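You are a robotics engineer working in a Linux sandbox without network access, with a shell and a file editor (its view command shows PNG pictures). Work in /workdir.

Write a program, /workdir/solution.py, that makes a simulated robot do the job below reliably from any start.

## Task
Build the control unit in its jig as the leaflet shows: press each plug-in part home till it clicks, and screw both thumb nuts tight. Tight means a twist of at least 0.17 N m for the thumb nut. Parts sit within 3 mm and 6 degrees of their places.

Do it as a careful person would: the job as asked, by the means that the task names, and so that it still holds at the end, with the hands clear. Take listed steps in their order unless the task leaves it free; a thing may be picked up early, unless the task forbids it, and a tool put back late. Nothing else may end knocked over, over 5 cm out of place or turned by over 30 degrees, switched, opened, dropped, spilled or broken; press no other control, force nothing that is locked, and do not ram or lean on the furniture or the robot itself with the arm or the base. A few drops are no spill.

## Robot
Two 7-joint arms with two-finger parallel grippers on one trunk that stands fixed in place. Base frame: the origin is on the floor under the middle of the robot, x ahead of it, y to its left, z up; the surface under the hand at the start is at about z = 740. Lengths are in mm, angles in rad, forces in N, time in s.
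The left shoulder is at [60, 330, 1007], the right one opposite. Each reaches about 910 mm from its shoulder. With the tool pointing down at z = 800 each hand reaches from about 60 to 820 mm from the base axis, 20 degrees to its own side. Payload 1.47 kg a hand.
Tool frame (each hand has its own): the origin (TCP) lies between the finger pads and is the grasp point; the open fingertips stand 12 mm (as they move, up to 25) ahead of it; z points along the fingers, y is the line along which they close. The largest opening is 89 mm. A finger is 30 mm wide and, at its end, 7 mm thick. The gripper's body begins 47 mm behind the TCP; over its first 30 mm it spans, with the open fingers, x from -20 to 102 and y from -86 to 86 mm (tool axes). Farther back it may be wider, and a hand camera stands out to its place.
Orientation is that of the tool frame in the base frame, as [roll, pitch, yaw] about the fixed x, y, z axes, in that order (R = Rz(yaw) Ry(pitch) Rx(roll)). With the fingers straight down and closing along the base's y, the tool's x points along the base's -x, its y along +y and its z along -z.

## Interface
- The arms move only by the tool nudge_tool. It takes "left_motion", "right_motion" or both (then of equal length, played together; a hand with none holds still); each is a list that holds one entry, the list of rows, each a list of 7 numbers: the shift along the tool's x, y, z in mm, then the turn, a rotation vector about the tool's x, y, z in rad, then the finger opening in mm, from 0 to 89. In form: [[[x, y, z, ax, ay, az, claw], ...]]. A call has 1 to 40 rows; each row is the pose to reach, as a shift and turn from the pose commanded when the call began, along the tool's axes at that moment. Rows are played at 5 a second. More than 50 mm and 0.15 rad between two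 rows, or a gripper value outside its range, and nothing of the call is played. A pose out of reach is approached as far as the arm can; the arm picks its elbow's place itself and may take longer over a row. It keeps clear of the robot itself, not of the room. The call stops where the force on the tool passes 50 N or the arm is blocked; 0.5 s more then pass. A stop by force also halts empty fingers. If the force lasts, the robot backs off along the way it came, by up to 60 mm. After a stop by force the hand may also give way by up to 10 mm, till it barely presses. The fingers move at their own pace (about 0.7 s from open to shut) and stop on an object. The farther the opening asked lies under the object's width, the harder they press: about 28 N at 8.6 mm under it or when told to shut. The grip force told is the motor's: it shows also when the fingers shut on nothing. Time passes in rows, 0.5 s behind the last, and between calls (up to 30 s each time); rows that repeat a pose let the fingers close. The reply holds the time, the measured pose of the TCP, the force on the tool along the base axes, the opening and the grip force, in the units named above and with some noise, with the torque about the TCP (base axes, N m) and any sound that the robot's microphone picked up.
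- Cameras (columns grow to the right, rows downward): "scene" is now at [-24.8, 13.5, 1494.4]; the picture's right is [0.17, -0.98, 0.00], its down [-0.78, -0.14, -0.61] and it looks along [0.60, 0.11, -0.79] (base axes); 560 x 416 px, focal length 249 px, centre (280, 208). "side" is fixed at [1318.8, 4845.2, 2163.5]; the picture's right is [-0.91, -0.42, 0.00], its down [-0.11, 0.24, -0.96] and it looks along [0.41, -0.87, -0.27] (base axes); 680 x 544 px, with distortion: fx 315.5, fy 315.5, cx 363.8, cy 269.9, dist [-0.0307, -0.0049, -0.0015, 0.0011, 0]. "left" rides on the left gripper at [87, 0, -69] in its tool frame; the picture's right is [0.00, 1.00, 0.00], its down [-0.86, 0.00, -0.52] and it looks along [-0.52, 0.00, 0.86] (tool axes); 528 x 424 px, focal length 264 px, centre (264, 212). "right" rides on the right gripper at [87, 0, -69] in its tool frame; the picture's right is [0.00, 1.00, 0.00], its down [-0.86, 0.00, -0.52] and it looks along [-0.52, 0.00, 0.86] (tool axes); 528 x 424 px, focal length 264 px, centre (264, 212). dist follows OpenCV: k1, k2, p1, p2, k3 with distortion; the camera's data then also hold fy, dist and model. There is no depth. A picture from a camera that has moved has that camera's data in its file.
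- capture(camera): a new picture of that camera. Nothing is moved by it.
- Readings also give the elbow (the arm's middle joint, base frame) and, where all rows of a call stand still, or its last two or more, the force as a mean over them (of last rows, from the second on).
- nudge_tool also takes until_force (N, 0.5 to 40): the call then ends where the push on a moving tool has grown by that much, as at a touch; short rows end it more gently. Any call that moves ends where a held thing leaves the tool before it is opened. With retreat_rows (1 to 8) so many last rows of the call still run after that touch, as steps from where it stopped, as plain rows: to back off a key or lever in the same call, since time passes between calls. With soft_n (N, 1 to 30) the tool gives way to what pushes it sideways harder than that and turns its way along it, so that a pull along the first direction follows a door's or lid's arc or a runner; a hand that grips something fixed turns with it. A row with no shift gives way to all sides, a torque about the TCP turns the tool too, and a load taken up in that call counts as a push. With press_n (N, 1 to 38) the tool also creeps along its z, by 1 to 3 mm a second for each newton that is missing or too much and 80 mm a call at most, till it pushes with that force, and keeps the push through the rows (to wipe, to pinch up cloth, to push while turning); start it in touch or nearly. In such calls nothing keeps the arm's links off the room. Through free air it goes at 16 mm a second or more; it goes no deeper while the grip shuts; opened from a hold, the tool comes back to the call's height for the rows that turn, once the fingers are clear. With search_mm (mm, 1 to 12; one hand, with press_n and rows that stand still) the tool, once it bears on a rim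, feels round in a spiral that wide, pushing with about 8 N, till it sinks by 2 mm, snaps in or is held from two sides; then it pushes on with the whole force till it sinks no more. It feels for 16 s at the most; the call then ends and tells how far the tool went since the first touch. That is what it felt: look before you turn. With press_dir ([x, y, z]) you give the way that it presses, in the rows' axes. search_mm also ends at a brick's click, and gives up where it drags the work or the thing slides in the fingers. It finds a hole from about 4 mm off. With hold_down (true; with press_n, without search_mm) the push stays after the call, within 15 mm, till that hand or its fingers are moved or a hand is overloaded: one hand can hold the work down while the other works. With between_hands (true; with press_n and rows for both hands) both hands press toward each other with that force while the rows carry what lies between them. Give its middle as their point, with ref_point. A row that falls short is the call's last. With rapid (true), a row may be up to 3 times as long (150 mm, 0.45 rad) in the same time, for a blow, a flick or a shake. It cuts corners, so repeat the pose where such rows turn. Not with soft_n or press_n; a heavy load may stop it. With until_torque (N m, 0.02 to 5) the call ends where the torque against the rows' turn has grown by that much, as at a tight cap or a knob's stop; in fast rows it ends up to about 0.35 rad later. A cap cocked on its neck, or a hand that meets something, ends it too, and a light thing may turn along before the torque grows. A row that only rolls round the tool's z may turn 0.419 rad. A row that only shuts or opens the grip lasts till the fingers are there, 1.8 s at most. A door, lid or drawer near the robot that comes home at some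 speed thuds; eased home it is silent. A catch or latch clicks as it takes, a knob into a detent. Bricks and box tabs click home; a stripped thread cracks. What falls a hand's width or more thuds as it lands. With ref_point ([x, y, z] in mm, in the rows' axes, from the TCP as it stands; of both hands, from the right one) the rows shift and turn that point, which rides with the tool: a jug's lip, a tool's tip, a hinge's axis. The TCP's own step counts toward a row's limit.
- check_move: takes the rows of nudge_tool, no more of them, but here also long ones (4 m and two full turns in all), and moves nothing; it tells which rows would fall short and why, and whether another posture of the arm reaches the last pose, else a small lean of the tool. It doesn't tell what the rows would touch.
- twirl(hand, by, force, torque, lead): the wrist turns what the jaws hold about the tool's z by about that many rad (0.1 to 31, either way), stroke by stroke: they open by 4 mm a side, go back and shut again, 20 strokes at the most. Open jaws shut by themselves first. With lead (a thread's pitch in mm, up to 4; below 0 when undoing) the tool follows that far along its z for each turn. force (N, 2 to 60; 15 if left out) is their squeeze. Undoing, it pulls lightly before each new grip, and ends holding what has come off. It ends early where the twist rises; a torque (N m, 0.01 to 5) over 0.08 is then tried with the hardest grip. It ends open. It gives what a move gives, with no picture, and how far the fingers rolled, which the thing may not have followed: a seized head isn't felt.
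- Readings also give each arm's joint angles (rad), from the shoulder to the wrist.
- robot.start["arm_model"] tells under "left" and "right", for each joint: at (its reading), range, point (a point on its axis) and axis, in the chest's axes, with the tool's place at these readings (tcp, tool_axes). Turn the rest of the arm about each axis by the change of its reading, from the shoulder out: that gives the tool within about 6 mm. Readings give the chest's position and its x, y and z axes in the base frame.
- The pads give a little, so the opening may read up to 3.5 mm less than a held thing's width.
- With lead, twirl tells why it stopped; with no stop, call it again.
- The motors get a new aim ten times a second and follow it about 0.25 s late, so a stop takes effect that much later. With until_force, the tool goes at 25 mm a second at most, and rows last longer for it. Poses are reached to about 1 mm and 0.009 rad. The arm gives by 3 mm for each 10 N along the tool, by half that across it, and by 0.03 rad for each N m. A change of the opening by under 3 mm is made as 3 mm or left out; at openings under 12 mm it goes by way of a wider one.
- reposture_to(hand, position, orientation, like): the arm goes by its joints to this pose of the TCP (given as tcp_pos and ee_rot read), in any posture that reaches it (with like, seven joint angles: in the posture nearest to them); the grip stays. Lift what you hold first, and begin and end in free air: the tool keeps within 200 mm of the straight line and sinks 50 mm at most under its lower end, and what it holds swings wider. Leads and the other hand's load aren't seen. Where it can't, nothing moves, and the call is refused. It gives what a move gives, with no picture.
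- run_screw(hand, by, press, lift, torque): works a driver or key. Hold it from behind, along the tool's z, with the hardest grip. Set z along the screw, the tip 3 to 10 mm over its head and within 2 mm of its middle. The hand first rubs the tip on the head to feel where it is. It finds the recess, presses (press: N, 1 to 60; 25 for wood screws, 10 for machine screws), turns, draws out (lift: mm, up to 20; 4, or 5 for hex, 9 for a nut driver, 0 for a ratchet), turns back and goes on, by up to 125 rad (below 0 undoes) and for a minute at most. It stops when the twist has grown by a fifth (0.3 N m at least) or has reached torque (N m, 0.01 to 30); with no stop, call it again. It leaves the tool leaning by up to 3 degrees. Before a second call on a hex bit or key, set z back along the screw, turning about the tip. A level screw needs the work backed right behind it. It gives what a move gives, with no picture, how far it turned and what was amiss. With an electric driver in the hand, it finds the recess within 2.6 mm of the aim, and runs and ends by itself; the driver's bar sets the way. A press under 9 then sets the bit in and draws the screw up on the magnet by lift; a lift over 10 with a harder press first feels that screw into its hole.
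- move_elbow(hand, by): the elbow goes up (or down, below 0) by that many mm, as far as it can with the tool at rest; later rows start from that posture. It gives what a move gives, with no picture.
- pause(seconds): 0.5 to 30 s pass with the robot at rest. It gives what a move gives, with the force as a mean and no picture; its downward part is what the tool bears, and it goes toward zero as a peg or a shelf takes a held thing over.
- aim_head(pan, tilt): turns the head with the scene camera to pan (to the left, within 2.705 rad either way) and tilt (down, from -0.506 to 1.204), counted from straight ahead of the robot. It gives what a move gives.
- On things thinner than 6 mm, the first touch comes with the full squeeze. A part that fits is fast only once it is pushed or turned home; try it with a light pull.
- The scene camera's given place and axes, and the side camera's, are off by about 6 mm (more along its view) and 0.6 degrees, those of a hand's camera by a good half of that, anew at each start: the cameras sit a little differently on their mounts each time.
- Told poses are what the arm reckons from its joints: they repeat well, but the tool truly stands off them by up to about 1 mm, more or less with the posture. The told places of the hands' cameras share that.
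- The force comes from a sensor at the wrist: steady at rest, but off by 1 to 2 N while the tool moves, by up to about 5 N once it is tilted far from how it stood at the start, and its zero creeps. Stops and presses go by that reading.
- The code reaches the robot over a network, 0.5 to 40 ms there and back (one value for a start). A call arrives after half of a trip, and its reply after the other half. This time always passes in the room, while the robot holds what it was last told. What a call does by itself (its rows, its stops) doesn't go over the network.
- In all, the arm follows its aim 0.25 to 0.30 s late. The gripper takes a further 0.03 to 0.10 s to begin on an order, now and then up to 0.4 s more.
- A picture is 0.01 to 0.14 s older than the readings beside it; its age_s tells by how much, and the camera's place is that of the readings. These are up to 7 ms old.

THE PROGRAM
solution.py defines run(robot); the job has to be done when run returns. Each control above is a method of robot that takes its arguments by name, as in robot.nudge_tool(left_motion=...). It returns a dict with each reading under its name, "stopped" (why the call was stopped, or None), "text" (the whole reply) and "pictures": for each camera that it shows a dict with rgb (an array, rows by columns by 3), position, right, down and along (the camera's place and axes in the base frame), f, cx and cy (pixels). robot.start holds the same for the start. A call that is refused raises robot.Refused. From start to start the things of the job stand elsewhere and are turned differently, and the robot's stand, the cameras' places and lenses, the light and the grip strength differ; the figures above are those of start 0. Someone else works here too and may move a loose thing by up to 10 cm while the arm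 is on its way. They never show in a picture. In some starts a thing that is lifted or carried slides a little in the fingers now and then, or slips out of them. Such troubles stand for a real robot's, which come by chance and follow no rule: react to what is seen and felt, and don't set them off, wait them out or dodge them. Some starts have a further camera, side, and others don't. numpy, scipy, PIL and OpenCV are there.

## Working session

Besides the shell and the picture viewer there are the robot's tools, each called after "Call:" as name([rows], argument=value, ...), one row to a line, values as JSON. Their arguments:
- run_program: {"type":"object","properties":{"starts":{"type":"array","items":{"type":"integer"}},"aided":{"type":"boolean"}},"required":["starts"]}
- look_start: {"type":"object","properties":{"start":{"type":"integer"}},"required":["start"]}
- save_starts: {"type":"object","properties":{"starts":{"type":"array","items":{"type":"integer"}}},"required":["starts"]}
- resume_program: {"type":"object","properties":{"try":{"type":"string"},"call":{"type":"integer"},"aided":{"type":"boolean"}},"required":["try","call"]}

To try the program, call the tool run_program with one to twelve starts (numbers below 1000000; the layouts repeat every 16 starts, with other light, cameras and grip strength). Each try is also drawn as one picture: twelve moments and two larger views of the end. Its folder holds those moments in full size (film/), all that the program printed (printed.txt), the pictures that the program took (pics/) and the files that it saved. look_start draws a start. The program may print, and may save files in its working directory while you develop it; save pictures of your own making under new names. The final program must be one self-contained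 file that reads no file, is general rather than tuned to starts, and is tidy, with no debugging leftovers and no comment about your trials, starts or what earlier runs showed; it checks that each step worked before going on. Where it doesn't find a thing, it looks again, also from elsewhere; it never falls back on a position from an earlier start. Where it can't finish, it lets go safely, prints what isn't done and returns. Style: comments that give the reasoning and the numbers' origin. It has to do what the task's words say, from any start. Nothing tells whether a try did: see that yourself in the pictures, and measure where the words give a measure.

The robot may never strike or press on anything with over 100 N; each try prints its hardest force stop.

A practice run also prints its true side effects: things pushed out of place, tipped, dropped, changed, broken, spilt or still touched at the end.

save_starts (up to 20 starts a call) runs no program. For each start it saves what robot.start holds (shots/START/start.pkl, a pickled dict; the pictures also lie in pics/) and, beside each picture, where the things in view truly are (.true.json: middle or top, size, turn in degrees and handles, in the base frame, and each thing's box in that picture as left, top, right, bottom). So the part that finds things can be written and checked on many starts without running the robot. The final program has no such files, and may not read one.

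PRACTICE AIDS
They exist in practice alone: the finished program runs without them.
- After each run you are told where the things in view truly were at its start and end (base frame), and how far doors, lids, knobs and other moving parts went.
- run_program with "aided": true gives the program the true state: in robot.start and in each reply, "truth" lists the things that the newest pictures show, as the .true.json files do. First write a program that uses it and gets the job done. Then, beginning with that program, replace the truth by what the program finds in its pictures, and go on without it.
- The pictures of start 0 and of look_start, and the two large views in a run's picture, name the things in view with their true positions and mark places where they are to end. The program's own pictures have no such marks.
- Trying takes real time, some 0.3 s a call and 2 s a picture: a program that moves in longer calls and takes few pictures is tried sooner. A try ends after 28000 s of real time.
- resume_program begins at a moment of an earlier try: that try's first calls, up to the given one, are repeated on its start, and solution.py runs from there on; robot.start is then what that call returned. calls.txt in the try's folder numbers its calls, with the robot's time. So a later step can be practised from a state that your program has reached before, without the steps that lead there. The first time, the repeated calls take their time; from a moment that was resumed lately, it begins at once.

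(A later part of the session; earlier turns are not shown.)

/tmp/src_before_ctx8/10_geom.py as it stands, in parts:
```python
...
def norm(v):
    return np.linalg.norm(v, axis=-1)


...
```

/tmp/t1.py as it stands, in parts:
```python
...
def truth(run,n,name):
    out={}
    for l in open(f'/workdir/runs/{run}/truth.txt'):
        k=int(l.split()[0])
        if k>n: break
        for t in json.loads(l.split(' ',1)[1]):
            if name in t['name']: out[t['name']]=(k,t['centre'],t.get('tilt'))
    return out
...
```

Call:
run_program(starts=[80,82,83,84,85,86,87,89,90,108], aided=true)

```text
start 80: the program ran to its end; ended at 1901 s after 1077 calls; force stops 0; side effects: none; picture: runs/020_start80/film.png
truly, at the start (base frame, mm): copper block middle [724.0, 120.0, 744.0], turned -114.0 degrees; power board middle [527.0, 569.0, 752.0], turned -99.0 degrees; unit cover middle [747.0, 615.0, 769.0], turned -73.0 degrees; white spacer middle [453.0, -157.0, 746.0], turned 174.0 degrees; white spacer middle [738.0, 170.0, 761.0], turned 84.0 degrees; black relay middle [412.0, 326.0, 754.0], turned 117.0 degrees; orange relay middle [703.0, -208.0, 754.0], turned 108.0 degrees; black relay middle [676.0, -38.0, 759.0], turned 0.0 degrees; black relay middle [569.0, -142.0, 758.0], turned -84.0 degrees; yellow fuse middle [442.0, 111.0, 748.0], turned -170.0 degrees; red fuse middle [515.0, 15.0, 748.0], turned -168.0 degrees; green fuse middle [668.0, 286.0, 746.0], turned 0.0 degrees; blue fuse middle [386.0, -21.0, 742.0], turned -173.0 degrees; bus link middle [468.0, -192.0, 746.0], turned 100.0 degrees; bus link middle [711.0, 235.0, 746.0], turned -138.0 degrees; logic module middle [402.0, 28.0, 744.0], turned 112.0 degrees
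truly, at the end (base frame, mm): unit cover middle [560.0, 299.0, 795.0], turned -90.0 degrees; thumb nut middle [565.0, 215.0, 813.0], turned 138.0 degrees; thumb nut middle [565.0, 383.0, 813.0], turned 64.0 degrees; unit case middle [554.0, 299.0, 781.0], turned -90.0 degrees
done 20

start 82: the program ran to its end; ended at 1861 s after 1188 calls; force stops 0; side effects: none; picture: runs/020_start82/film.png
truly, at the start (base frame, mm): copper block middle [677.0, 54.0, 744.0], turned 7.0 degrees; power board middle [457.0, 603.0, 752.0], turned -120.0 degrees; unit cover middle [759.0, 534.0, 769.0], turned 111.0 degrees; white spacer middle [461.0, -155.0, 767.0], turned 106.0 degrees; white spacer middle [620.0, 175.0, 761.0], turned -100.0 degrees; black relay middle [663.0, 244.0, 754.0], turned 102.0 degrees; orange relay middle [482.0, -205.0, 760.0], turned -114.0 degrees; black relay middle [577.0, -112.0, 760.0], turned 118.0 degrees; black relay middle [793.0, -129.0, 754.0], turned -56.0 degrees; yellow fuse middle [391.0, 51.0, 742.0], turned 102.0 degrees; red fuse middle [326.0, -104.0, 742.0], turned 80.0 degrees; green fuse middle [710.0, -43.0, 742.0], turned -153.0 degrees; blue fuse middle [412.0, -109.0, 757.0], turned -90.0 degrees; bus link middle [368.0, 118.0, 746.0], turned -80.0 degrees; bus link middle [353.0, 170.0, 746.0], turned -106.0 degrees; logic module middle [595.0, 35.0, 749.0], turned -92.0 degrees
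truly, at the end (base frame, mm): power board middle [511.0, 209.0, 776.0], turned -91.0 degrees; unit cover middle [510.0, 208.0, 799.0], turned -91.0 degrees; thumb nut middle [517.0, 292.0, 821.0], turned 154.0 degrees; unit case middle [505.0, 209.0, 786.0], turned -91.0 degrees; leaflet middle [873.0, 158.0, 873.0], turned -94.0 degrees; unit parts holder middle [500.0, -100.0, 748.0], turned -90.0 degrees
step.kind.name} couldn't be fitted")
<run_path>.Failure: the thumb nut couldn't be fitted
done 18

start 83: the program ran to its end; ended at 2009 s after 1236 calls; force stops 0; side effects: none; picture: runs/020_start83/film.png
truly, at the start (base frame, mm): copper block middle [697.0, 126.0, 744.0], turned -179.0 degrees; power board middle [399.0, 532.0, 752.0], turned 82.0 degrees; unit cover middle [618.0, 595.0, 769.0], turned 121.0 degrees; white spacer middle [613.0, 20.0, 767.0], turned 31.0 degrees; white spacer middle [599.0, -233.0, 761.0], turned -103.0 degrees; black relay middle [368.0, 224.0, 754.0], turned 152.0 degrees; orange relay middle [568.0, 97.0, 757.0], turned 72.0 degrees; black relay middle [695.0, 322.0, 754.0], turned 46.0 degrees; black relay middle [631.0, 333.0, 756.0], turned 3.0 degrees; yellow fuse middle [381.0, -113.0, 748.0], turned -175.0 degrees; red fuse middle [571.0, 45.0, 748.0], turned -63.0 degrees; green fuse middle [562.0, -23.0, 748.0], turned -40.0 degrees; blue fuse middle [368.0, 341.0, 742.0], turned 177.0 degrees; bus link middle [370.0, 169.0, 746.0], turned 129.0 degrees; bus link middle [343.0, 15.0, 746.0], turned 156.0 degrees; logic module middle [462.0, -278.0, 744.0], turned 140.0 degrees
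truly, at the end (base frame, mm): power board middle [512.0, 260.0, 776.0], turned -91.0 degrees; unit cover middle [510.0, 260.0, 800.0], turned -91.0 degrees; thumb nut middle [518.0, 342.0, 821.0], turned 162.0 degrees; thumb nut middle [598.0, -116.0, 753.0], turned 68.0 degrees; unit case middle [506.0, 260.0, 786.0], turned -91.0 degrees; leaflet middle [869.0, 220.0, 873.0], turned -94.0 degrees; unit parts holder middle [500.0, -50.0, 748.0], turned -90.0 degrees
step.kind.name} couldn't be fitted")
<run_path>.Failure: the thumb nut couldn't be fitted
done 18

start 84: the program ran to its end; ended at 2290 s after 1314 calls; force stops 0; side effects: none; picture: runs/020_start84/film.png
truly, at the start (base frame, mm): copper block middle [641.0, -270.0, 750.0], turned -81.0 degrees; power board middle [481.0, 448.0, 752.0], turned -85.0 degrees; unit cover middle [695.0, 517.0, 769.0], turned 168.0 degrees; white spacer middle [498.0, -352.0, 761.0], turned -52.0 degrees; white spacer middle [397.0, 163.0, 761.0], turned 82.0 degrees; black relay middle [412.0, -163.0, 757.0], turned 180.0 degrees; orange relay middle [749.0, -146.0, 754.0], turned -4.0 degrees; black relay middle [396.0, 70.0, 754.0], turned -103.0 degrees; black relay middle [552.0, -272.0, 760.0], turned -75.0 degrees; yellow fuse middle [424.0, 2.0, 742.0], turned 46.0 degrees; red fuse middle [406.0, 268.0, 742.0], turned -79.0 degrees; green fuse middle [646.0, -344.0, 742.0], turned 16.0 degrees; blue fuse middle [398.0, -288.0, 742.0], turned 157.0 degrees; bus link middle [537.0, -84.0, 752.0], turned -114.0 degrees; bus link middle [731.0, 95.0, 746.0], turned -39.0 degrees; logic module middle [741.0, -223.0, 744.0], turned 53.0 degrees
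truly, at the end (base frame, mm): unit cover middle [559.0, 150.0, 795.0], turned -90.0 degrees; thumb nut middle [565.0, 234.0, 813.0], turned 152.0 degrees; thumb nut middle [565.0, 66.0, 813.0], turned -36.0 degrees
done 20

start 85: the program ran to its end; ended at 2216 s after 1340 calls; force stops 0; side effects: none; picture: runs/020_start85/film.png
truly, at the start (base frame, mm): copper block middle [470.0, -140.0, 748.0], turned 84.0 degrees; power board middle [565.0, 540.0, 752.0], turned -78.0 degrees; unit cover middle [779.0, 522.0, 769.0], turned -4.0 degrees; white spacer middle [766.0, 95.0, 761.0], turned 12.0 degrees; white spacer middle [448.0, 150.0, 761.0], turned 5.0 degrees; black relay middle [732.0, 206.0, 754.0], turned -163.0 degrees; orange relay middle [576.0, -188.0, 758.0], turned -96.0 degrees; black relay middle [532.0, -190.0, 758.0], turned -92.0 degrees; black relay middle [740.0, -229.0, 754.0], turned 163.0 degrees; yellow fuse middle [811.0, -132.0, 742.0], turned -123.0 degrees; red fuse middle [444.0, 68.0, 742.0], turned 23.0 degrees; green fuse middle [804.0, -6.0, 742.0], turned -55.0 degrees; blue fuse middle [557.0, 94.0, 742.0], turned 39.0 degrees; bus link middle [829.0, -66.0, 746.0], turned -120.0 degrees; bus link middle [468.0, -234.0, 746.0], turned -154.0 degrees; logic module middle [450.0, 227.0, 744.0], turned 152.0 degrees
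truly, at the end (base frame, mm): power board middle [612.0, 255.0, 776.0], turned -91.0 degrees; unit cover middle [611.0, 253.0, 799.0], turned -92.0 degrees; white spacer middle [90.0, 210.0, 52.0], turned 123.0 degrees; thumb nut middle [618.0, 337.0, 821.0], turned -28.0 degrees; thumb nut middle [656.0, -82.0, 753.0], turned -63.0 degrees; unit case middle [606.0, 254.0, 786.0], turned -91.0 degrees; leaflet middle [967.0, 183.0, 873.0], turned -90.0 degrees; unit parts holder middle [600.0, -51.0, 748.0], turned -90.0 degrees
step.kind.name} couldn't be fitted")
<run_path>.Failure: the thumb nut couldn't be fitted
done 18

start 86: the program ran to its end; ended at 1808 s after 1304 calls; force stops 0; side effects: cu link0 on the floor; picture: runs/020_start86/film.png
truly, at the start (base frame, mm): copper block middle [604.0, -146.0, 750.0], turned -4.0 degrees; power board middle [531.0, 513.0, 752.0], turned -92.0 degrees; unit cover middle [791.0, 471.0, 769.0], turned -79.0 degrees; white spacer middle [344.0, 159.0, 761.0], turned -161.0 degrees; white spacer middle [378.0, 211.0, 761.0], turned -91.0 degrees; black relay middle [487.0, -326.0, 754.0], turned 68.0 degrees; orange relay middle [352.0, -43.0, 754.0], turned -85.0 degrees; black relay middle [682.0, -93.0, 754.0], turned 48.0 degrees; black relay middle [690.0, 176.0, 754.0], turned 128.0 degrees; yellow fuse middle [488.0, -88.0, 748.0], turned 86.0 degrees; red fuse middle [622.0, 266.0, 742.0], turned -128.0 degrees; green fuse middle [344.0, 31.0, 742.0], turned 29.0 degrees; blue fuse middle [396.0, -95.0, 748.0], turned 24.0 degrees; bus link middle [591.0, -312.0, 746.0], turned -4.0 degrees; bus link middle [455.0, -274.0, 746.0], turned 75.0 degrees; logic module middle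 [381.0, -135.0, 750.0], turned 178.0 degrees
truly, at the end (base frame, mm): power board middle [510.0, 199.0, 772.0], turned -90.0 degrees; unit cover middle [791.0, 471.0, 769.0], turned -79.0 degrees; white spacer middle [344.0, 159.0, 761.0], turned -161.0 degrees; white spacer middle [378.0, 211.0, 761.0], turned -91.0 degrees; black relay middle [558.0, 269.0, 780.0], turned -90.0 degrees; orange relay middle [558.0, 223.0, 780.0], turned -90.0 degrees; black relay middle [558.0, 177.0, 780.0], turned -90.0 degrees; black relay middle [559.0, 131.0, 780.0], turned -90.0 degrees; blue fuse middle [468.0, 198.0, 773.0], turned -90.0 degrees; bus link middle [467.0, 159.0, 774.0], turned -89.0 degrees; logic module middle [513.0, 153.0, 780.0], turned 90.0 degrees; blue capacitor middle [512.0, 227.0, 778.0], turned 166.0 degrees; thumb nut middle [684.0, 17.0, 747.0], turned -178.0 degrees; blue capacitor middle [512.0, 255.0, 778.0], turned -137.0 degrees; thumb nut middle [683.0, -188.0, 747.0], turned -1.0 degrees; unit parts holder middle [500.0, -100.0, 748.0], turned -90.0 degrees
e(f"no {STEPS[self.done].kind.name} was found")
<run_path>.Failure: no bus link was found
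done 14

start 87: the program ran to its end; ended at 2226 s after 1245 calls; force stops 0; side effects: cu cover is still touched; picture: runs/020_start87/film.png
truly, at the start (base frame, mm): copper block middle [668.0, -248.0, 750.0], turned -55.0 degrees; power board middle [458.0, 490.0, 752.0], turned -96.0 degrees; unit cover middle [661.0, 482.0, 769.0], turned 180.0 degrees; white spacer middle [652.0, -195.0, 767.0], turned 140.0 degrees; white spacer middle [589.0, -144.0, 767.0], turned -104.0 degrees; black relay middle [385.0, -155.0, 754.0], turned 44.0 degrees; orange relay middle [538.0, -231.0, 760.0], turned -94.0 degrees; black relay middle [704.0, 52.0, 754.0], turned 164.0 degrees; black relay middle [726.0, -231.0, 754.0], turned 98.0 degrees; yellow fuse middle [490.0, -42.0, 748.0], turned 19.0 degrees; red fuse middle [410.0, 45.0, 742.0], turned 25.0 degrees; green fuse middle [398.0, -207.0, 742.0], turned 117.0 degrees; blue fuse middle [408.0, -40.0, 742.0], turned -137.0 degrees; bus link middle [521.0, -357.0, 746.0], turned 71.0 degrees; bus link middle [464.0, -237.0, 757.0], turned 116.0 degrees; logic module middle [642.0, -133.0, 750.0], turned -53.0 degrees
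truly, at the end (base frame, mm): power board middle [560.0, 145.0, 776.0], turned -90.0 degrees; unit cover middle [560.0, 145.0, 799.0], turned -91.0 degrees; thumb nut middle [565.0, 230.0, 814.0], turned 95.0 degrees; thumb nut middle [564.0, 62.0, 821.0], turned -55.0 degrees; unit case middle [554.0, 145.0, 785.0], turned -90.0 degrees; unit parts holder middle [550.0, -150.0, 748.0], turned -90.0 degrees; leaflet middle [881.0, 46.0, 873.0], turned -89.0 degrees
step.kind.name} couldn't be fitted")
<run_path>.Failure: the thumb nut couldn't be fitted
done 19

start 89: the program ran to its end; ended at 2221 s after 1336 calls; force stops 0; side effects: none; picture: runs/020_start89/film.png
truly, at the start (base frame, mm): copper block middle [758.0, 153.0, 744.0], turned -8.0 degrees; power board middle [514.0, 487.0, 752.0], turned -120.0 degrees; unit cover middle [775.0, 470.0, 769.0], turned 11.0 degrees; white spacer middle [395.0, -101.0, 761.0], turned 11.0 degrees; white spacer middle [400.0, 83.0, 761.0], turned 64.0 degrees; black relay middle [636.0, -76.0, 760.0], turned 0.0 degrees; orange relay middle [501.0, -170.0, 760.0], turned 156.0 degrees; black relay middle [625.0, -298.0, 754.0], turned 102.0 degrees; black relay middle [496.0, -287.0, 754.0], turned 116.0 degrees; yellow fuse middle [431.0, -61.0, 748.0], turned -178.0 degrees; red fuse middle [673.0, -11.0, 747.0], turned 0.0 degrees; green fuse middle [417.0, 224.0, 742.0], turned -14.0 degrees; blue fuse middle [502.0, -25.0, 748.0], turned -169.0 degrees; bus link middle [687.0, -67.0, 748.0], turned -44.0 degrees; bus link middle [717.0, -119.0, 746.0], turned -94.0 degrees; logic module middle [757.0, -39.0, 744.0], turned 60.0 degrees
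truly, at the end (base frame, mm): unit cover middle [561.0, 203.0, 799.0], turned -91.0 degrees; thumb nut middle [577.0, 55.0, 747.0], turned -87.0 degrees; thumb nut middle [567.0, 287.0, 821.0], turned -45.0 degrees; unit case middle [555.0, 205.0, 785.0], turned -91.0 degrees; leaflet middle [905.0, 74.0, 873.0], turned -90.0 degrees; unit parts holder middle [550.0, -100.0, 748.0], turned -90.0 degrees
step.kind.name} couldn't be fitted")
<run_path>.Failure: the thumb nut couldn't be fitted
done 18

start 90: the program ran to its end; ended at 2473 s after 1481 calls; force stops 0; side effects: cu nut0 is still touched; cu nut1 is still touched; picture: runs/020_start90/film.png
truly, at the start (base frame, mm): copper block middle [688.0, -246.0, 750.0], turned -90.0 degrees; power board middle [545.0, 405.0, 752.0], turned -92.0 degrees; unit cover middle [762.0, 492.0, 769.0], turned 146.0 degrees; white spacer middle [535.0, -358.0, 761.0], turned 139.0 degrees; white spacer middle [493.0, -144.0, 767.0], turned -99.0 degrees; black relay middle [767.0, -289.0, 754.0], turned -133.0 degrees; orange relay middle [742.0, -121.0, 756.0], turned 0.0 degrees; black relay middle [657.0, -318.0, 754.0], turned -111.0 degrees; black relay middle [632.0, 3.0, 754.0], turned 113.0 degrees; yellow fuse middle [442.0, -313.0, 742.0], turned -93.0 degrees; red fuse middle [753.0, -229.0, 742.0], turned 157.0 degrees; green fuse middle [529.0, -72.0, 748.0], turned -51.0 degrees; blue fuse middle [465.0, 48.0, 742.0], turned -135.0 degrees; bus link middle [785.0, 110.0, 746.0], turned -106.0 degrees; bus link middle [564.0, -171.0, 752.0], turned 68.0 degrees; logic module middle [492.0, -16.0, 749.0], turned 43.0 degrees
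truly, at the end (base frame, mm): unit cover middle [612.0, 149.0, 799.0], turned -90.0 degrees; thumb nut middle [616.0, 234.0, 820.0], turned 6.0 degrees; thumb nut middle [617.0, 233.0, 835.0], turned -79.0 degrees; unit case middle [605.0, 151.0, 785.0], turned -90.0 degrees; leaflet middle [947.0, 43.0, 873.0], turned -93.0 degrees; unit parts holder middle [600.0, -150.0, 748.0], turned -90.0 degrees
step.kind.name} couldn't be fitted")
<run_path>.Failure: the thumb nut couldn't be fitted
done 18

start 108: the program ran to its end; ended at 1953 s after 1078 calls; force stops 0; side effects: none; picture: runs/020_start108/film.png
truly, at the start (base frame, mm): copper block middle [514.0, -209.0, 744.0], turned 37.0 degrees; power board middle [476.0, 617.0, 752.0], turned -80.0 degrees; unit cover middle [686.0, 677.0, 769.0], turned 180.0 degrees; white spacer middle [773.0, 32.0, 761.0], turned -105.0 degrees; white spacer middle [620.0, -216.0, 761.0], turned -66.0 degrees; black relay middle [528.0, 7.0, 760.0], turned 46.0 degrees; orange relay middle [737.0, -139.0, 754.0], turned -84.0 degrees; black relay middle [514.0, -75.0, 760.0], turned -75.0 degrees; black relay middle [444.0, -157.0, 754.0], turned 9.0 degrees; yellow fuse middle [660.0, 59.0, 748.0], turned -86.0 degrees; red fuse middle [445.0, -39.0, 748.0], turned -77.0 degrees; green fuse middle [771.0, -22.0, 742.0], turned -93.0 degrees; blue fuse middle [502.0, 81.0, 748.0], turned -26.0 degrees; bus link middle [541.0, -129.0, 752.0], turned -98.0 degrees; bus link middle [418.0, 228.0, 746.0], turned 68.0 degrees; logic module middle [722.0, 63.0, 744.0], turned 39.0 degrees
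truly, at the end (base frame, mm): unit cover middle [559.0, 300.0, 795.0], turned -90.0 degrees; thumb nut middle [565.0, 383.0, 813.0], turned -21.0 degrees; thumb nut middle [565.0, 215.0, 813.0], turned -109.0 degrees; unit case middle [555.0, 299.0, 781.0], turned -90.0 degrees
done 20
```

```bash
cd /workdir; dev/tr 020 "*" 60 | sed -E 's/the (left|right) arm stopped: stopped.*(held thing|blocked).*/\1 \2/' | cut -c1-100 | awk '{k=$0; sub(/^[^ ]* /,"",k); if(k==p){printf "+"} else {printf "\n%s ",$0}; p=k}'; echo; grep -n -E "twirled|nut height|take thumb|^thumb|lowered|searched" runs/020_start82/log.txt | tail -42 | head -24 | cut -c1-170
```

```text
== 020_start108 
[76] copper block: left held thing 
[124] power board: the left hand didn't get the power board 
== 020_start80 
== 020_start82 
[401] black relay: the black relay is no longer where it was 
[533] yellow fuse: right held thing 
[657] green fuse: right held thing 
[741] blue fuse: right held thing 
[994] thumb nut: it isn't home +++
[1063] thumb nut: the thumb nut doesn't come free +++++
[1146] thumb nut: the thumb nut is no longer where it was 
[1157] thumb nut: the thumb nut doesn't come free ++
== 020_start83 
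[131] logic module: right held thing 
[838] bus link: left held thing 
[1010] thumb nut: left held thing 
[1050] thumb nut: it isn't home +++
[1120] thumb nut: the thumb nut doesn't come free 
[1134] thumb nut: the thumb nut slipped out of the left hand 
[1148] thumb nut: the thumb nut doesn't come free +++++
[1236] thumb nut: the thumb nut is no longer where it was 
== 020_start84 
[485] black relay: left held thing 
[762] bus link: it isn't home 
[832] bus link: the bus link slipped out of the left hand 
[878] bus link: the left hand didn't get the bus link 
[1080] thumb nut: left held thing 
[1159] thumb nut: the thumb nut doesn't come to lie well +
[1290] thumb nut: it isn't home 
== 020_start85 
[77] copper block: left held thing 
[645] green fuse: left held thing 
[709] blue fuse: the blue fuse slipped out of the right hand 
[828] bus link: left held thing 
[947] spacer: left held thing 
[958] spacer: the spacer is no longer where it was 
[978] spacer: the right hand didn't get the spacer 
[1139] thumb nut: it isn't home +++
[1210] thumb nut: the thumb nut doesn't come free 
[1226] thumb nut: the thumb nut is another way round than it seemed 
[1238] thumb nut: the thumb nut doesn't come free +
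[1268] thumb nut: the fingers met something on their way to the thumb nut 
[1281] thumb nut: the thumb nut doesn't come free +
[1311] thumb nut: the thumb nut is another way round than it seemed 
[1323] thumb nut: the thumb nut doesn't come free +
== 020_start86 
[78] copper block: left held thing 
[117] power board: left held thing 
[317] black relay: right held thing 
[423] black relay: left held thing 
[836] bus link: left held thing 
[1035] bus link: no bus link was found +
== 020_start87 
[1036] thumb nut: it isn't home +++
[1111] thumb nut: the thumb nut doesn't come free ++
[1155] thumb nut: the thumb nut is another way round than it seemed 
[1167] thumb nut: the thumb nut doesn't come free ++++
[1245] thumb nut: the fingers met something on their way to the thumb nut 
== 020_start89 
[884] bus link: the bus link is no longer where it was +++
[1128] thumb nut: it isn't home ++
[1190] thumb nut: the left hand didn't get the thumb nut 
[1205] thumb nut: the thumb nut doesn't come free ++++
[1276] thumb nut: the thumb nut is no longer where it was 
[1287] thumb nut: the thumb nut doesn't come free +++
== 020_start90 
[758] blue fuse: right held thing 
[884] bus link: the left hand didn't get the bus link +
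[1195] cover: left held thing 
[1265] thumb nut: it isn't home +++
[1338] thumb nut: left held thing 
[1352] thumb nut: the thumb nut doesn't come free 
[1396] thumb nut: it doesn't find its way in ++++
[1447] thumb nut: it can't be fitted as it is held 
[1472] thumb nut: it doesn't find its way in +
279:[932] lowered [0.6 0.  0.2]
288:[957] lowered [ 0.  -0.4 -0.2]
291:[970] take thumb nut left cost 1.77 rating 0.74 moved [-0.2  0.7 -2.1] [-0.  0. -0.]
297:[981] lowered [-0.3 -0.2  7.2]
300:[983] searched [-0.9 -0.1  2.6]
301:[986] twirled [-1.9  0.3 -3.8] 18.5 None None
302:[988] twirled [-0.8 -0.4 -1.5] 18.5 None None
303:[990] twirled [-0.7 -0.1  0.6] 0.72 the twist at the wrist rose to the torque asked for None
304:[994] nut height -3.0
305:thumb nut: it isn't home
306:[1004] take thumb nut left cost 1.35 rating 0.81 moved [ 0.3 -0.2  0.2] [-0. -0.  0.]
309:[1009] twirled [-0.  -0.6 -0.2] 0.02 the twist at the wrist rose to the torque asked for None
310:[1013] nut height -3.0
311:thumb nut: it isn't home
312:[1023] take thumb nut left cost 1.35 rating 0.77 moved [ 0.1  0.2 -0.1] [-0.  0.  0.]
315:[1028] twirled [-0.7  0.2  0.3] 0.0 the twist at the wrist rose to the torque asked for None
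316:[1032] nut height -3.0
317:thumb nut: it isn't home
318:[1042] take thumb nut left cost 1.35 rating 0.77 moved [0.1 0.2 0.9] [-0. -0.  0.]
321:[1047] twirled [-0.1 -0.4 -0.1] 0.02 the twist at the wrist rose to the torque asked for None
322:[1051] nut height -3.0
323:thumb nut: it isn't home
324:[1061] take thumb nut left cost 1.35 rating 0.81 moved [0.  0.2 0.4] [-0. -0.  0.]
327:thumb nut: the thumb nut doesn't come free
```

```bash
cd /workdir && cat dev/tt dev/rp | head -30; W=150 dev/rp 020_start86 826 842; dev/tt 020_start86 815 870 link; echo; W=150 dev/rp 020_start85 938 950; dev/tt 020_start85 920 1100 spacer; dev/sq 020_start85 900 1110
```

```text
#!/usr/bin/env python3
import ast,sys
run,a,b,*names=sys.argv[1:]
last=None
for l in open(f'/workdir/runs/{run}/truth.txt'):
    n=int(l.split()[0])
    if int(a)<=n<=int(b):
        d=ast.literal_eval(l[l.index('['):])
        o=[(t['name'],[round(c) for c in t['centre']],t.get('yaw'),t.get('tilt')) for t in d if any(x in t['name'] for x in names)]
        if o and o!=last: print(n,*o); last=o
#!/bin/bash
awk -v a=$2 -v b=$3 '$1>=a&&$1<=b' /workdir/runs/$1/replies.txt | grep -v capture | sed "s/nudge_tool //; s/ M=\[[^]]*\]//; s/, 'press_dir': \[[^]]*\]//; s/'stopped': .stopped in //; s/ (\(left\|right\) hand)//; s/the force on the tool changed.*asked;.*got./TOUCH/; s/{} //; s/ {}//; s/'until_force'/uf/; s/, /,/g" | cut -c1-${W:-150}
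826 t=1188.3 right 5 p=[603.4,-313.2,911.2] F=[0.8,1.5,0.0] gap=30.8 g=28.3
827 t=1190.6 reposture_to right 0 p=[500.2,-127.7,910.8] F=[0.5,1.7,0.6] gap=30.8 g=27.3
828 t=1191.7 right 3 p=[499.6,-127.8,856.5] F=[0.5,1.7,0.7] gap=30.8 g=27.6
829 t=1193.7 reposture_to left 0 p=[448.0,-7.9,950.1] F=[-0.2,1.2,0.4] gap=18.4 g=0.0
830 t=1194.8 left 2 p=[448.8,-7.5,950.8] F=[0.2,1.1,0.6] gap=26.5 g=0.1
831 t=1196.2 left 4 p=[448.3,-52.0,906.4] F=[0.1,1.1,0.2] gap=26.5 g=0.1
833 t=1198.0 left 6 p=[498.5,-76.4,881.8] F=[-0.3,1.3,0.0] gap=26.5 g=0.1
835 t=1199.8 left 6 {uf: 6} p=[499.4,-83.4,874.9] F=[-0.2,0.9,0.6] gap=26.5 g=0.1
836 t=1201.0 left 1 p=[499.4,-83.3,874.7] F=[-0.5,1.1,0.5] gap=12.9 g=23.8
837 t=1201.9 right 1 p=[500.0,-128.2,856.6] F=[0.4,1.6,0.6] gap=44.9 g=0.1
838 t=1203.2 right 4 p=[499.7,-185.1,913.0] F=[0.2,1.3,0.7] gap=44.9 g=0.1
839 t=1205.7 reposture_to right 0 p=[300.3,-481.3,1001.2] F=[0.6,1.9,0.3] gap=44.9 g=0.0
840 t=1206.7 right 2 p=[301.0,-481.0,1001.2] F=[0.6,1.8,0.1] gap=44.9 g=0.0
841 t=1207.6 left 2 p=[499.5,-83.3,908.9] F=[-0.1,0.9,-0.2] gap=12.4 g=24.1
842 t=1209.7 reposture_to left 0 p=[418.4,109.4,909.3] F=[-0.6,0.4,-0.1] gap=2.8 g=0.0 {'stopped': 'stopped: the held thing left the tool; the command
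816 ('bus link', [591, -312, 746], -4.0, 90) ('bus link', [467, 159, 774], -89.0, 0)
832 ('bus link', [500, -106, 852], -90.0, 45) ('bus link', [467, 159, 774], -89.0, 0)
844 ('bus link', [338, 176, 6], -76.0, 90) ('bus link', [467, 159, 774], -89.0, 0)

939 t=1438.1 left 6 p=[696.6,182.0,835.6] F=[0.2,-0.4,-0.2] gap=79.4 g=0.0
941 t=1440.6 left 4 p=[708.1,109.6,831.8] F=[0.1,-0.5,-0.4] gap=28.1 g=0.1
943 t=1442.4 left 6 p=[763.0,94.1,810.5] F=[0.1,-1.0,-0.1] gap=28.1 g=0.0
945 t=1444.9 left 9 {uf: 6} p=[770.9,92.5,784.4] F=[0.2,-0.6,-0.3] gap=28.1 g=0.1
946 t=1445.8 left 1 p=[770.9,92.5,784.5] F=[0.1,-0.7,-0.1] gap=13.3 g=23.1
947 t=1447.4 left 5 {uf: 15} p=[771.2,92.9,804.2] F=[0.2,-0.6,-0.5] gap=13.3 g=22.9
948 t=1448.9 left 4 p=[771.1,93.1,902.8] F=[0.2,-0.3,-0.5] gap=4.2 g=0.0 {row 4: the held thing left the tool; the commanded pose is now the measured 
949 t=1449.7 left 1 p=[771.4,93.2,909.5] F=[0.3,-0.5,-0.8] gap=4.2 g=0.0
950 t=1452.2 reposture_to left 0 p=[523.0,307.8,909.3] F=[0.4,-0.4,-0.6] gap=4.2 g=0.1
922 ('white spacer', [766, 95, 761], 12.0, 0) ('white spacer', [90, 210, 52], 123.0, 90)
952 ('white spacer', [807, 83, 746], 73.0, 90) ('white spacer', [90, 210, 52], 123.0, 90)
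954 ('white spacer', [807, 83, 746], 73.0, 90) ('white spacer', [89, 210, 52], 123.0, 90)
956 ('white spacer', [807, 83, 746], 73.0, 90) ('white spacer', [90, 210, 52], 123.0, 90)
969 ('white spacer', [807, 83, 746], 73.0, 90) ('white spacer', [89, 210, 52], 123.0, 90)
975 ('white spacer', [807, 83, 746], 73.0, 90) ('white spacer', [90, 210, 52], 123.0, 90)
987 ('white spacer', [813, 82, 746], 82.0, 90) ('white spacer', [90, 210, 52], 123.0, 90)
989 ('white spacer', [813, 82, 746], 82.0, 90) ('white spacer', [89, 210, 52], 123.0, 90)
995 ('white spacer', [813, 82, 746], 82.0, 90) ('white spacer', [90, 210, 52], 123.0, 90)
1013 ('white spacer', [504, -279, 746], -83.0, 90) ('white spacer', [90, 210, 52], 123.0, 90)
1015 ('white spacer', [504, -279, 746], -83.0, 90) ('white spacer', [89, 210, 52], 123.0, 90)
1017 ('white spacer', [504, -279, 746], -83.0, 90) ('white spacer', [90, 210, 52], 123.0, 90)
1029 ('white spacer', [600, -65, 844], 120.0, 45) ('white spacer', [90, 210, 52], 123.0, 90)
1042 ('white spacer', [615, 284, 883], -158.0, 0) ('white spacer', [90, 210, 52], 123.0, 90)
1044 ('white spacer', [615, 335, 849], -158.0, 0) ('white spacer', [90, 210, 52], 123.0, 90)
1050 ('white spacer', [616, 334, 783], -158.0, 0) ('white spacer', [90, 210, 52], 123.0, 90)
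1058 ('white spacer', [616, 334, 783], -158.0, 0) ('white spacer', [89, 210, 52], 123.0, 90)
1062 ('white spacer', [616, 334, 783], -158.0, 0) ('white spacer', [90, 210, 52], 123.0, 90)
1071 ('white spacer', [615, 116, 882], -67.0, 1) ('white spacer', [90, 210, 52], 123.0, 90)
1073 ('white spacer', [615, 166, 847], -67.0, 1) ('white spacer', [90, 210, 52], 123.0, 90)
1079 ('white spacer', [616, 166, 783], -67.0, 0) ('white spacer', [90, 210, 52], 123.0, 90)
900r c4.09 r0.68 f0.0@-0.89 912l c0 r0.68 f0.0@101.27 pressed -0.61 True 944l c2.2 r1.28 f0.0@16.61 SET !left arm stopped: stopped in row 4 (left hand): the held thing left the tool 958l c3.0 r0.6 !spacer is no longer where it was 977r c7.0 r1.08 f0.0@1.33 !right hand didn't get the spacer 997r c8.76 r1.07 f0.0@0.29 SET 1019r c4.41 r1.0 f0.0@1.43 1031l c0 r0.94 f0.0@92.76 after spacer 0.76 [ 0.4 -0.5 0. ] 1064l c3.08 r0.82 f0.0@56.7 after spacer 0.53 [ 1. -3.3 0. ] 1090l c3.28 r1.01 f0.0@45.13 after cover 0.72 [-3.8 -1.1 -0. ] 
```

View /workdir/runs/020_start86/film.png

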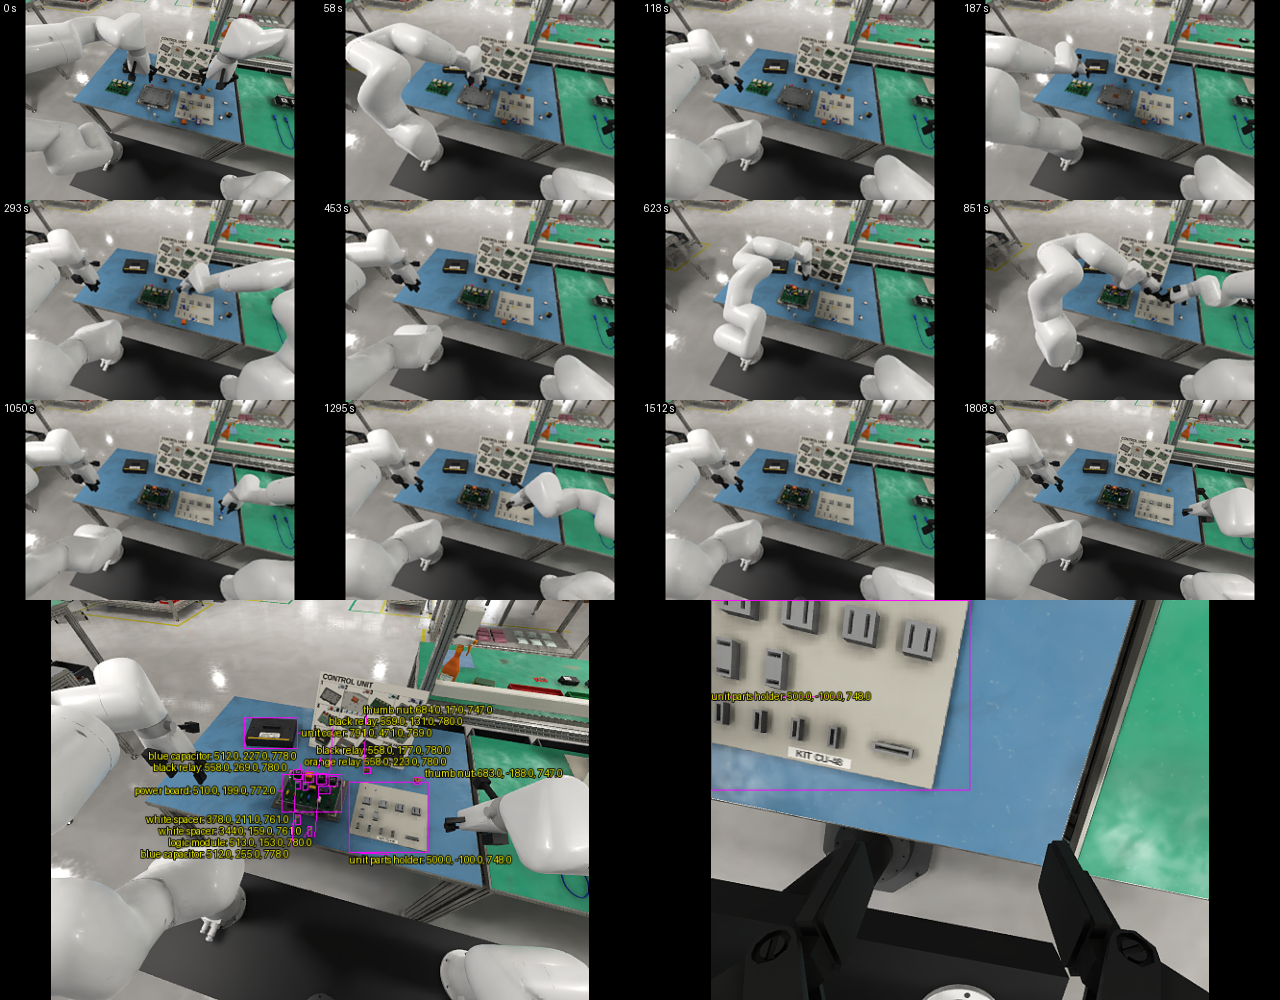

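```bash
cd /workdir && dev/tt 020_start85 0 920 spacer | cut -c1-150 | grep -v "^[0-9]* ('white spacer', \[766, 95, 761\], 12.0, 0)$" | head -30 | tail -22; cat > dev/slips.py <<'EOF'
import sys,glob,re,json,numpy as np
for d in sorted(sum((glob.glob(f'/workdir/runs/{r}_start*') for r in sys.argv[1:]),[])):
    L=open(d+'/replies.txt').read().split('\n'); log=open(d+'/log.txt').read()
    takes=[(int(m[1]),m[2],m[3]) for m in re.finditer(r'\[(\d+)\] take (.*) (left|right) cost',log)]
    TR=[(int(l.split()[0]),json.loads(l.split(' ',1)[1])) for l in open(d+'/truth.txt')]
    last={}; ts={}
    for l in L:
        w=l.split()
        if len(w)<4 or w[2] in('capture','REFUSED'): continue
        n=int(w[0]); t=float(w[1][2:]); p=np.array(json.loads(l.split(' p=')[1].split(' F=')[0])); ts[n]=t
        if 'held thing left' in l:
            h='left' if '(left hand)' in l else 'right'
            k=[x for x in takes if x[0]<n and x[2]==h][-1]; tg=min(v for q,v in ts.items() if q>=k[0]+2)
            P=p if h==w[3] else last[h]
            land=[(q,x['centre'],x['tilt']) for q,T in TR if n<q<n+45 for x in T if k[1].split()[-1] in x['name'] and (k[1].split()[0] in x['name'] or ' ' not in k[1])]
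            before={tuple(np.round(np.array(x['centre'])/4)) for q,T in TR if q<n for x in T}
            land=[x for x in land if tuple(np.round(np.array(x[1])/4)) not in before][:1]
            print(d[-7:].replace('start',''),n,k[1][:9],h[0],w[2][:5],w[3][0],f'{t-tg:.0f}s',last[h].round().astype(int),P.round().astype(int),*[(np.array(x[1]).astype(int).tolist(),x[2],int(np.linalg.norm(np.array(x[1][:2])-P[:2]))) for x in land])
        last[w[3]]=p
EOF
python dev/slips.py 017 018 020
```

```text
5 ('white spacer', [766, 95, 761], 12.0, 0) ('white spacer', [448, 150, 761], 5.0, 0)
836 ('white spacer', [766, 95, 761], 12.0, 0) ('white spacer', [89, 210, 52], 123.0, 90)
839 ('white spacer', [766, 95, 761], 12.0, 0) ('white spacer', [90, 210, 52], 123.0, 90)
48 257 capacitor r repos r 4s [524 -24 910] [517 -22 901] ([499, -16, 755], 90, 19)
49 561 yellow fu l nudge l 17s [568 328 814] [568 328 812] ([568, 332, 773], 2, 4)
50 419 black rel r nudge r 3s [ 792 -129  796] [ 792 -129  912] ([818, -60, 756], 88, 73)
50 473 black rel l nudge l 8s [500 -86 869] [500 -86 910] ([438, -149, 767], 162, 88)
50 550 black rel l nudge l 3s [557 176 834] [556 177 910] ([554, 152, 787], 135, 24)
51 578 red fuse r nudge r 0s [571  46 773] [571  47 776] ([574, 41, 748], 90, 6)
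51 599 red fuse r nudge r 2s [573  42 772] [573  43 775] ([456, -49, 748], 90, 148)
52 153 logic mod r repos r 6s [ 730 -216  910] [ 706 -205  907] ([709, -193, 744], 90, 12)
52 460 black rel l repos r 5s [ 550 -138  872] [ 550 -138  872] ([474, -223, 767], 109, 113)
52 533 black rel r repos r 5s [ 560 -270  911] [ 543 -241  896] ([500, -224, 763], 180, 46)
53 384 black rel r repos r 4s [ 730 -226  910] [ 730 -226  910] ([569, -273, 754], 90, 167)
53 400 black rel l repos l 5s [736 207 909] [679  82 910] ([796, 133, 754], 90, 127)
53 680 yellow fu r repos r 9s [ 813 -129  910] [ 500 -279  911] ([577, -333, 742], 90, 93)
53 836 green fus l nudge l 12s [516 273 909] [516 274 856] ([494, 257, 742], 90, 27)
53 944 blue fuse l nudge l 0s [574 102 766] [574 102 766] ([584, 94, 742], 90, 12)
54 98 copper bl l nudge l 4s [ 454 -128  793] [458 102 819] ([460, 60, 749], 12, 42)
54 139 copper bl l nudge l 12s [510 190 788] [510 190 785] ([510, 201, 756], 0, 11)
54 183 power boa l repos l 4s [533 510 909] [556 316 909] ([562, 436, 752], 0, 120)
54 201 power boa l nudge l 3s [564 433 791] [564 433 909] ([510, 151, 873], 0, 286)
55 201 capacitor r nudge r 3s [ 734 -173  787] [ 733 -173  881] ([732, -171, 749], 90, 2)
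55 975 cover l nudge l 4s [661 477 820] [661 477 909] ([668, 483, 769], 0, 8)
57 1030 thumb nut l nudge l 0s [571  52 772] [572  51 777] ([581, 54, 747], 0, 9)
58 1025 blue fuse l nudge l 10s [517 146 910] [517 146 856] ([485, 229, 742], 90, 89)
58 1146 bus link l nudge l 12s [518 108 860] [567 108 826] ([566, 113, 778], 90, 4)
58 1227 bus link r nudge r 31s [ 600 -220  899] [ 542 -292  823] ([537, -271, 752], 90, 22)
58 1285 bus link l nudge l 24s [568  75 809] [568  73 809] ([567, 72, 774], 0, 0)
58 1403 thumb nut l nudge l 3s [762 237 790] [750 239 885] ([793, 286, 747], 180, 63)
58 1479 thumb nut l repos l 4s [775 172 910] [733 223 918] ([754, 36, 747], 0, 188)
59 123 power boa l nudge l 3s [419 453 792] [419 453 896] ([510, 150, 887], 0, 316)
59 178 logic mod r nudge r 3s [ 774 -245  787] [ 775 -245  909] ([899, -222, 744], 90, 126)
59 852 red fuse r repos r 5s [332 302 910] [394 238 914] ([373, 161, 742], 90, 80)
59 932 green fus r repos r 6s [332  73 911] [400  -8 897] ([398, 4, 754], 88, 11)
59 1064 bus link r nudge r 9s [ 494 -298  911] [ 494 -298  807] ([577, -247, 746], 90, 97)
59 1109 bus link l nudge l 19s [469 158 814] [468 154 813] ([469, 142, 773], 180, 12)
59 1350 bus link r nudge r 3s [371  81 784] [371  82 866]
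59 1599 spacer l nudge l 6s [514 333 911] [514 333 911] ([538, 334, 752], 73, 23)
59 1703 cover l nudge l 2s [625 564 800] [626 564 821]
60 77 copper bl l nudge l 3s [ 513 -209  786] [ 504 -198  911] ([503, -194, 744], 0, 3)
60 140 logic mod l nudge l 3s [725  59 785] [724  59 904] ([723, 58, 744], 90, 1)
61 347 black rel r nudge r 9s [ 499 -132  910] [ 499 -132  854] ([505, -33, 763], 103, 98)
61 445 orange re l repos l 9s [500 -89 909] [508 224 910] ([320, 229, 754], 90, 188)
tart108 79 copper bl l repos l 6s [ 504 -197  910] [ 544 -117  918] ([570, -88, 761], 0, 39)
82 537 yellow fu r nudge r 8s [ 498 -133  911] [ 499 -133  860] ([498, -119, 748], 90, 13)
82 660 green fus r repos r 5s [683 -55 910] [635 -34 905] ([605, -39, 748], 90, 30)
82 744 blue fuse r repos r 4s [ 517 -288  911] [ 505 -246  900] ([618, -276, 742], 90, 116)
83 133 logic mod r nudge r 3s [ 454 -288  783] [ 454 -289  905] ([448, -290, 744], 90, 6)
83 839 bus link l nudge l 13s [468 173 826] [468 173 825] ([468, 174, 778], 90, 1)
83 1012 thumb nut l nudge l 2s [ 599 -116  797] [ 596 -113  817] ([465, 334, 869], 1, 466)
83 1135 thumb nut l nudge l 2s [517 335 844] [518 335 865] ([519, 339, 821], 2, 4)
84 491 black rel l repos l 9s [ 549 -139  910] [ 548 -104  909] ([550, -147, 760], 90, 43)
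84 833 bus link l nudge l 2s [728  97 765] [727  96 784] ([426, 17, 746], 90, 311)
84 1081 thumb nut l nudge l 3s [732   0 793] [733   1 910]
85 80 copper bl l repos l 5s [ 463 -140  909] [569 180 910] ([581, 168, 763], 19, 17)
85 648 green fus l nudge l 10s [562 -52 910] [562 -53 794] ([580, -44, 748], 90, 20)
85 710 blue fuse r nudge r 1s [556  97 771] [557  96 783] ([559, 92, 742], 90, 5)
85 834 bus link l repos l 10s [601 -34 910] [534 156 906] ([432, 165, 746], 90, 102)
85 948 spacer l nudge l 3s [771  93 804] [771  93 903] ([807, 83, 746], 90, 37)
86 81 copper bl l nudge l 7s [504 376 910] [504 376 787] ([505, 377, 744], 0, 1)
86 119 power boa l nudge l 3s [532 510 792] [531 510 908] ([526, 514, 752], 0, 6)
86 319 black rel r nudge r 2s [688 -87 793] [688 -87 794] ([684, -92, 754], 90, 6)
86 424 black rel l nudge l 3s [692 174 791] [692 173 902] ([724, 172, 754], 90, 32)
86 842 bus link l repos l 9s [500 -83 909] [418 109 909] ([338, 176, 6], 90, 104)
89 1191 thumb nut l nudge l 2s [576 286 842] [579 286 845] ([565, 285, 820], 2, 14)
90 761 blue fuse r repos r 5s [456  40 911] [497 -17 893] ([560, -224, 748], 90, 216)
90 1198 cover l repos l 6s [761 491 907] [713 251 904] ([738, 260, 785], 7, 27)
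90 1340 thumb nut l nudge l 3s [616 235 860] [596 234 867] ([616, 237, 821], 2, 20)
```

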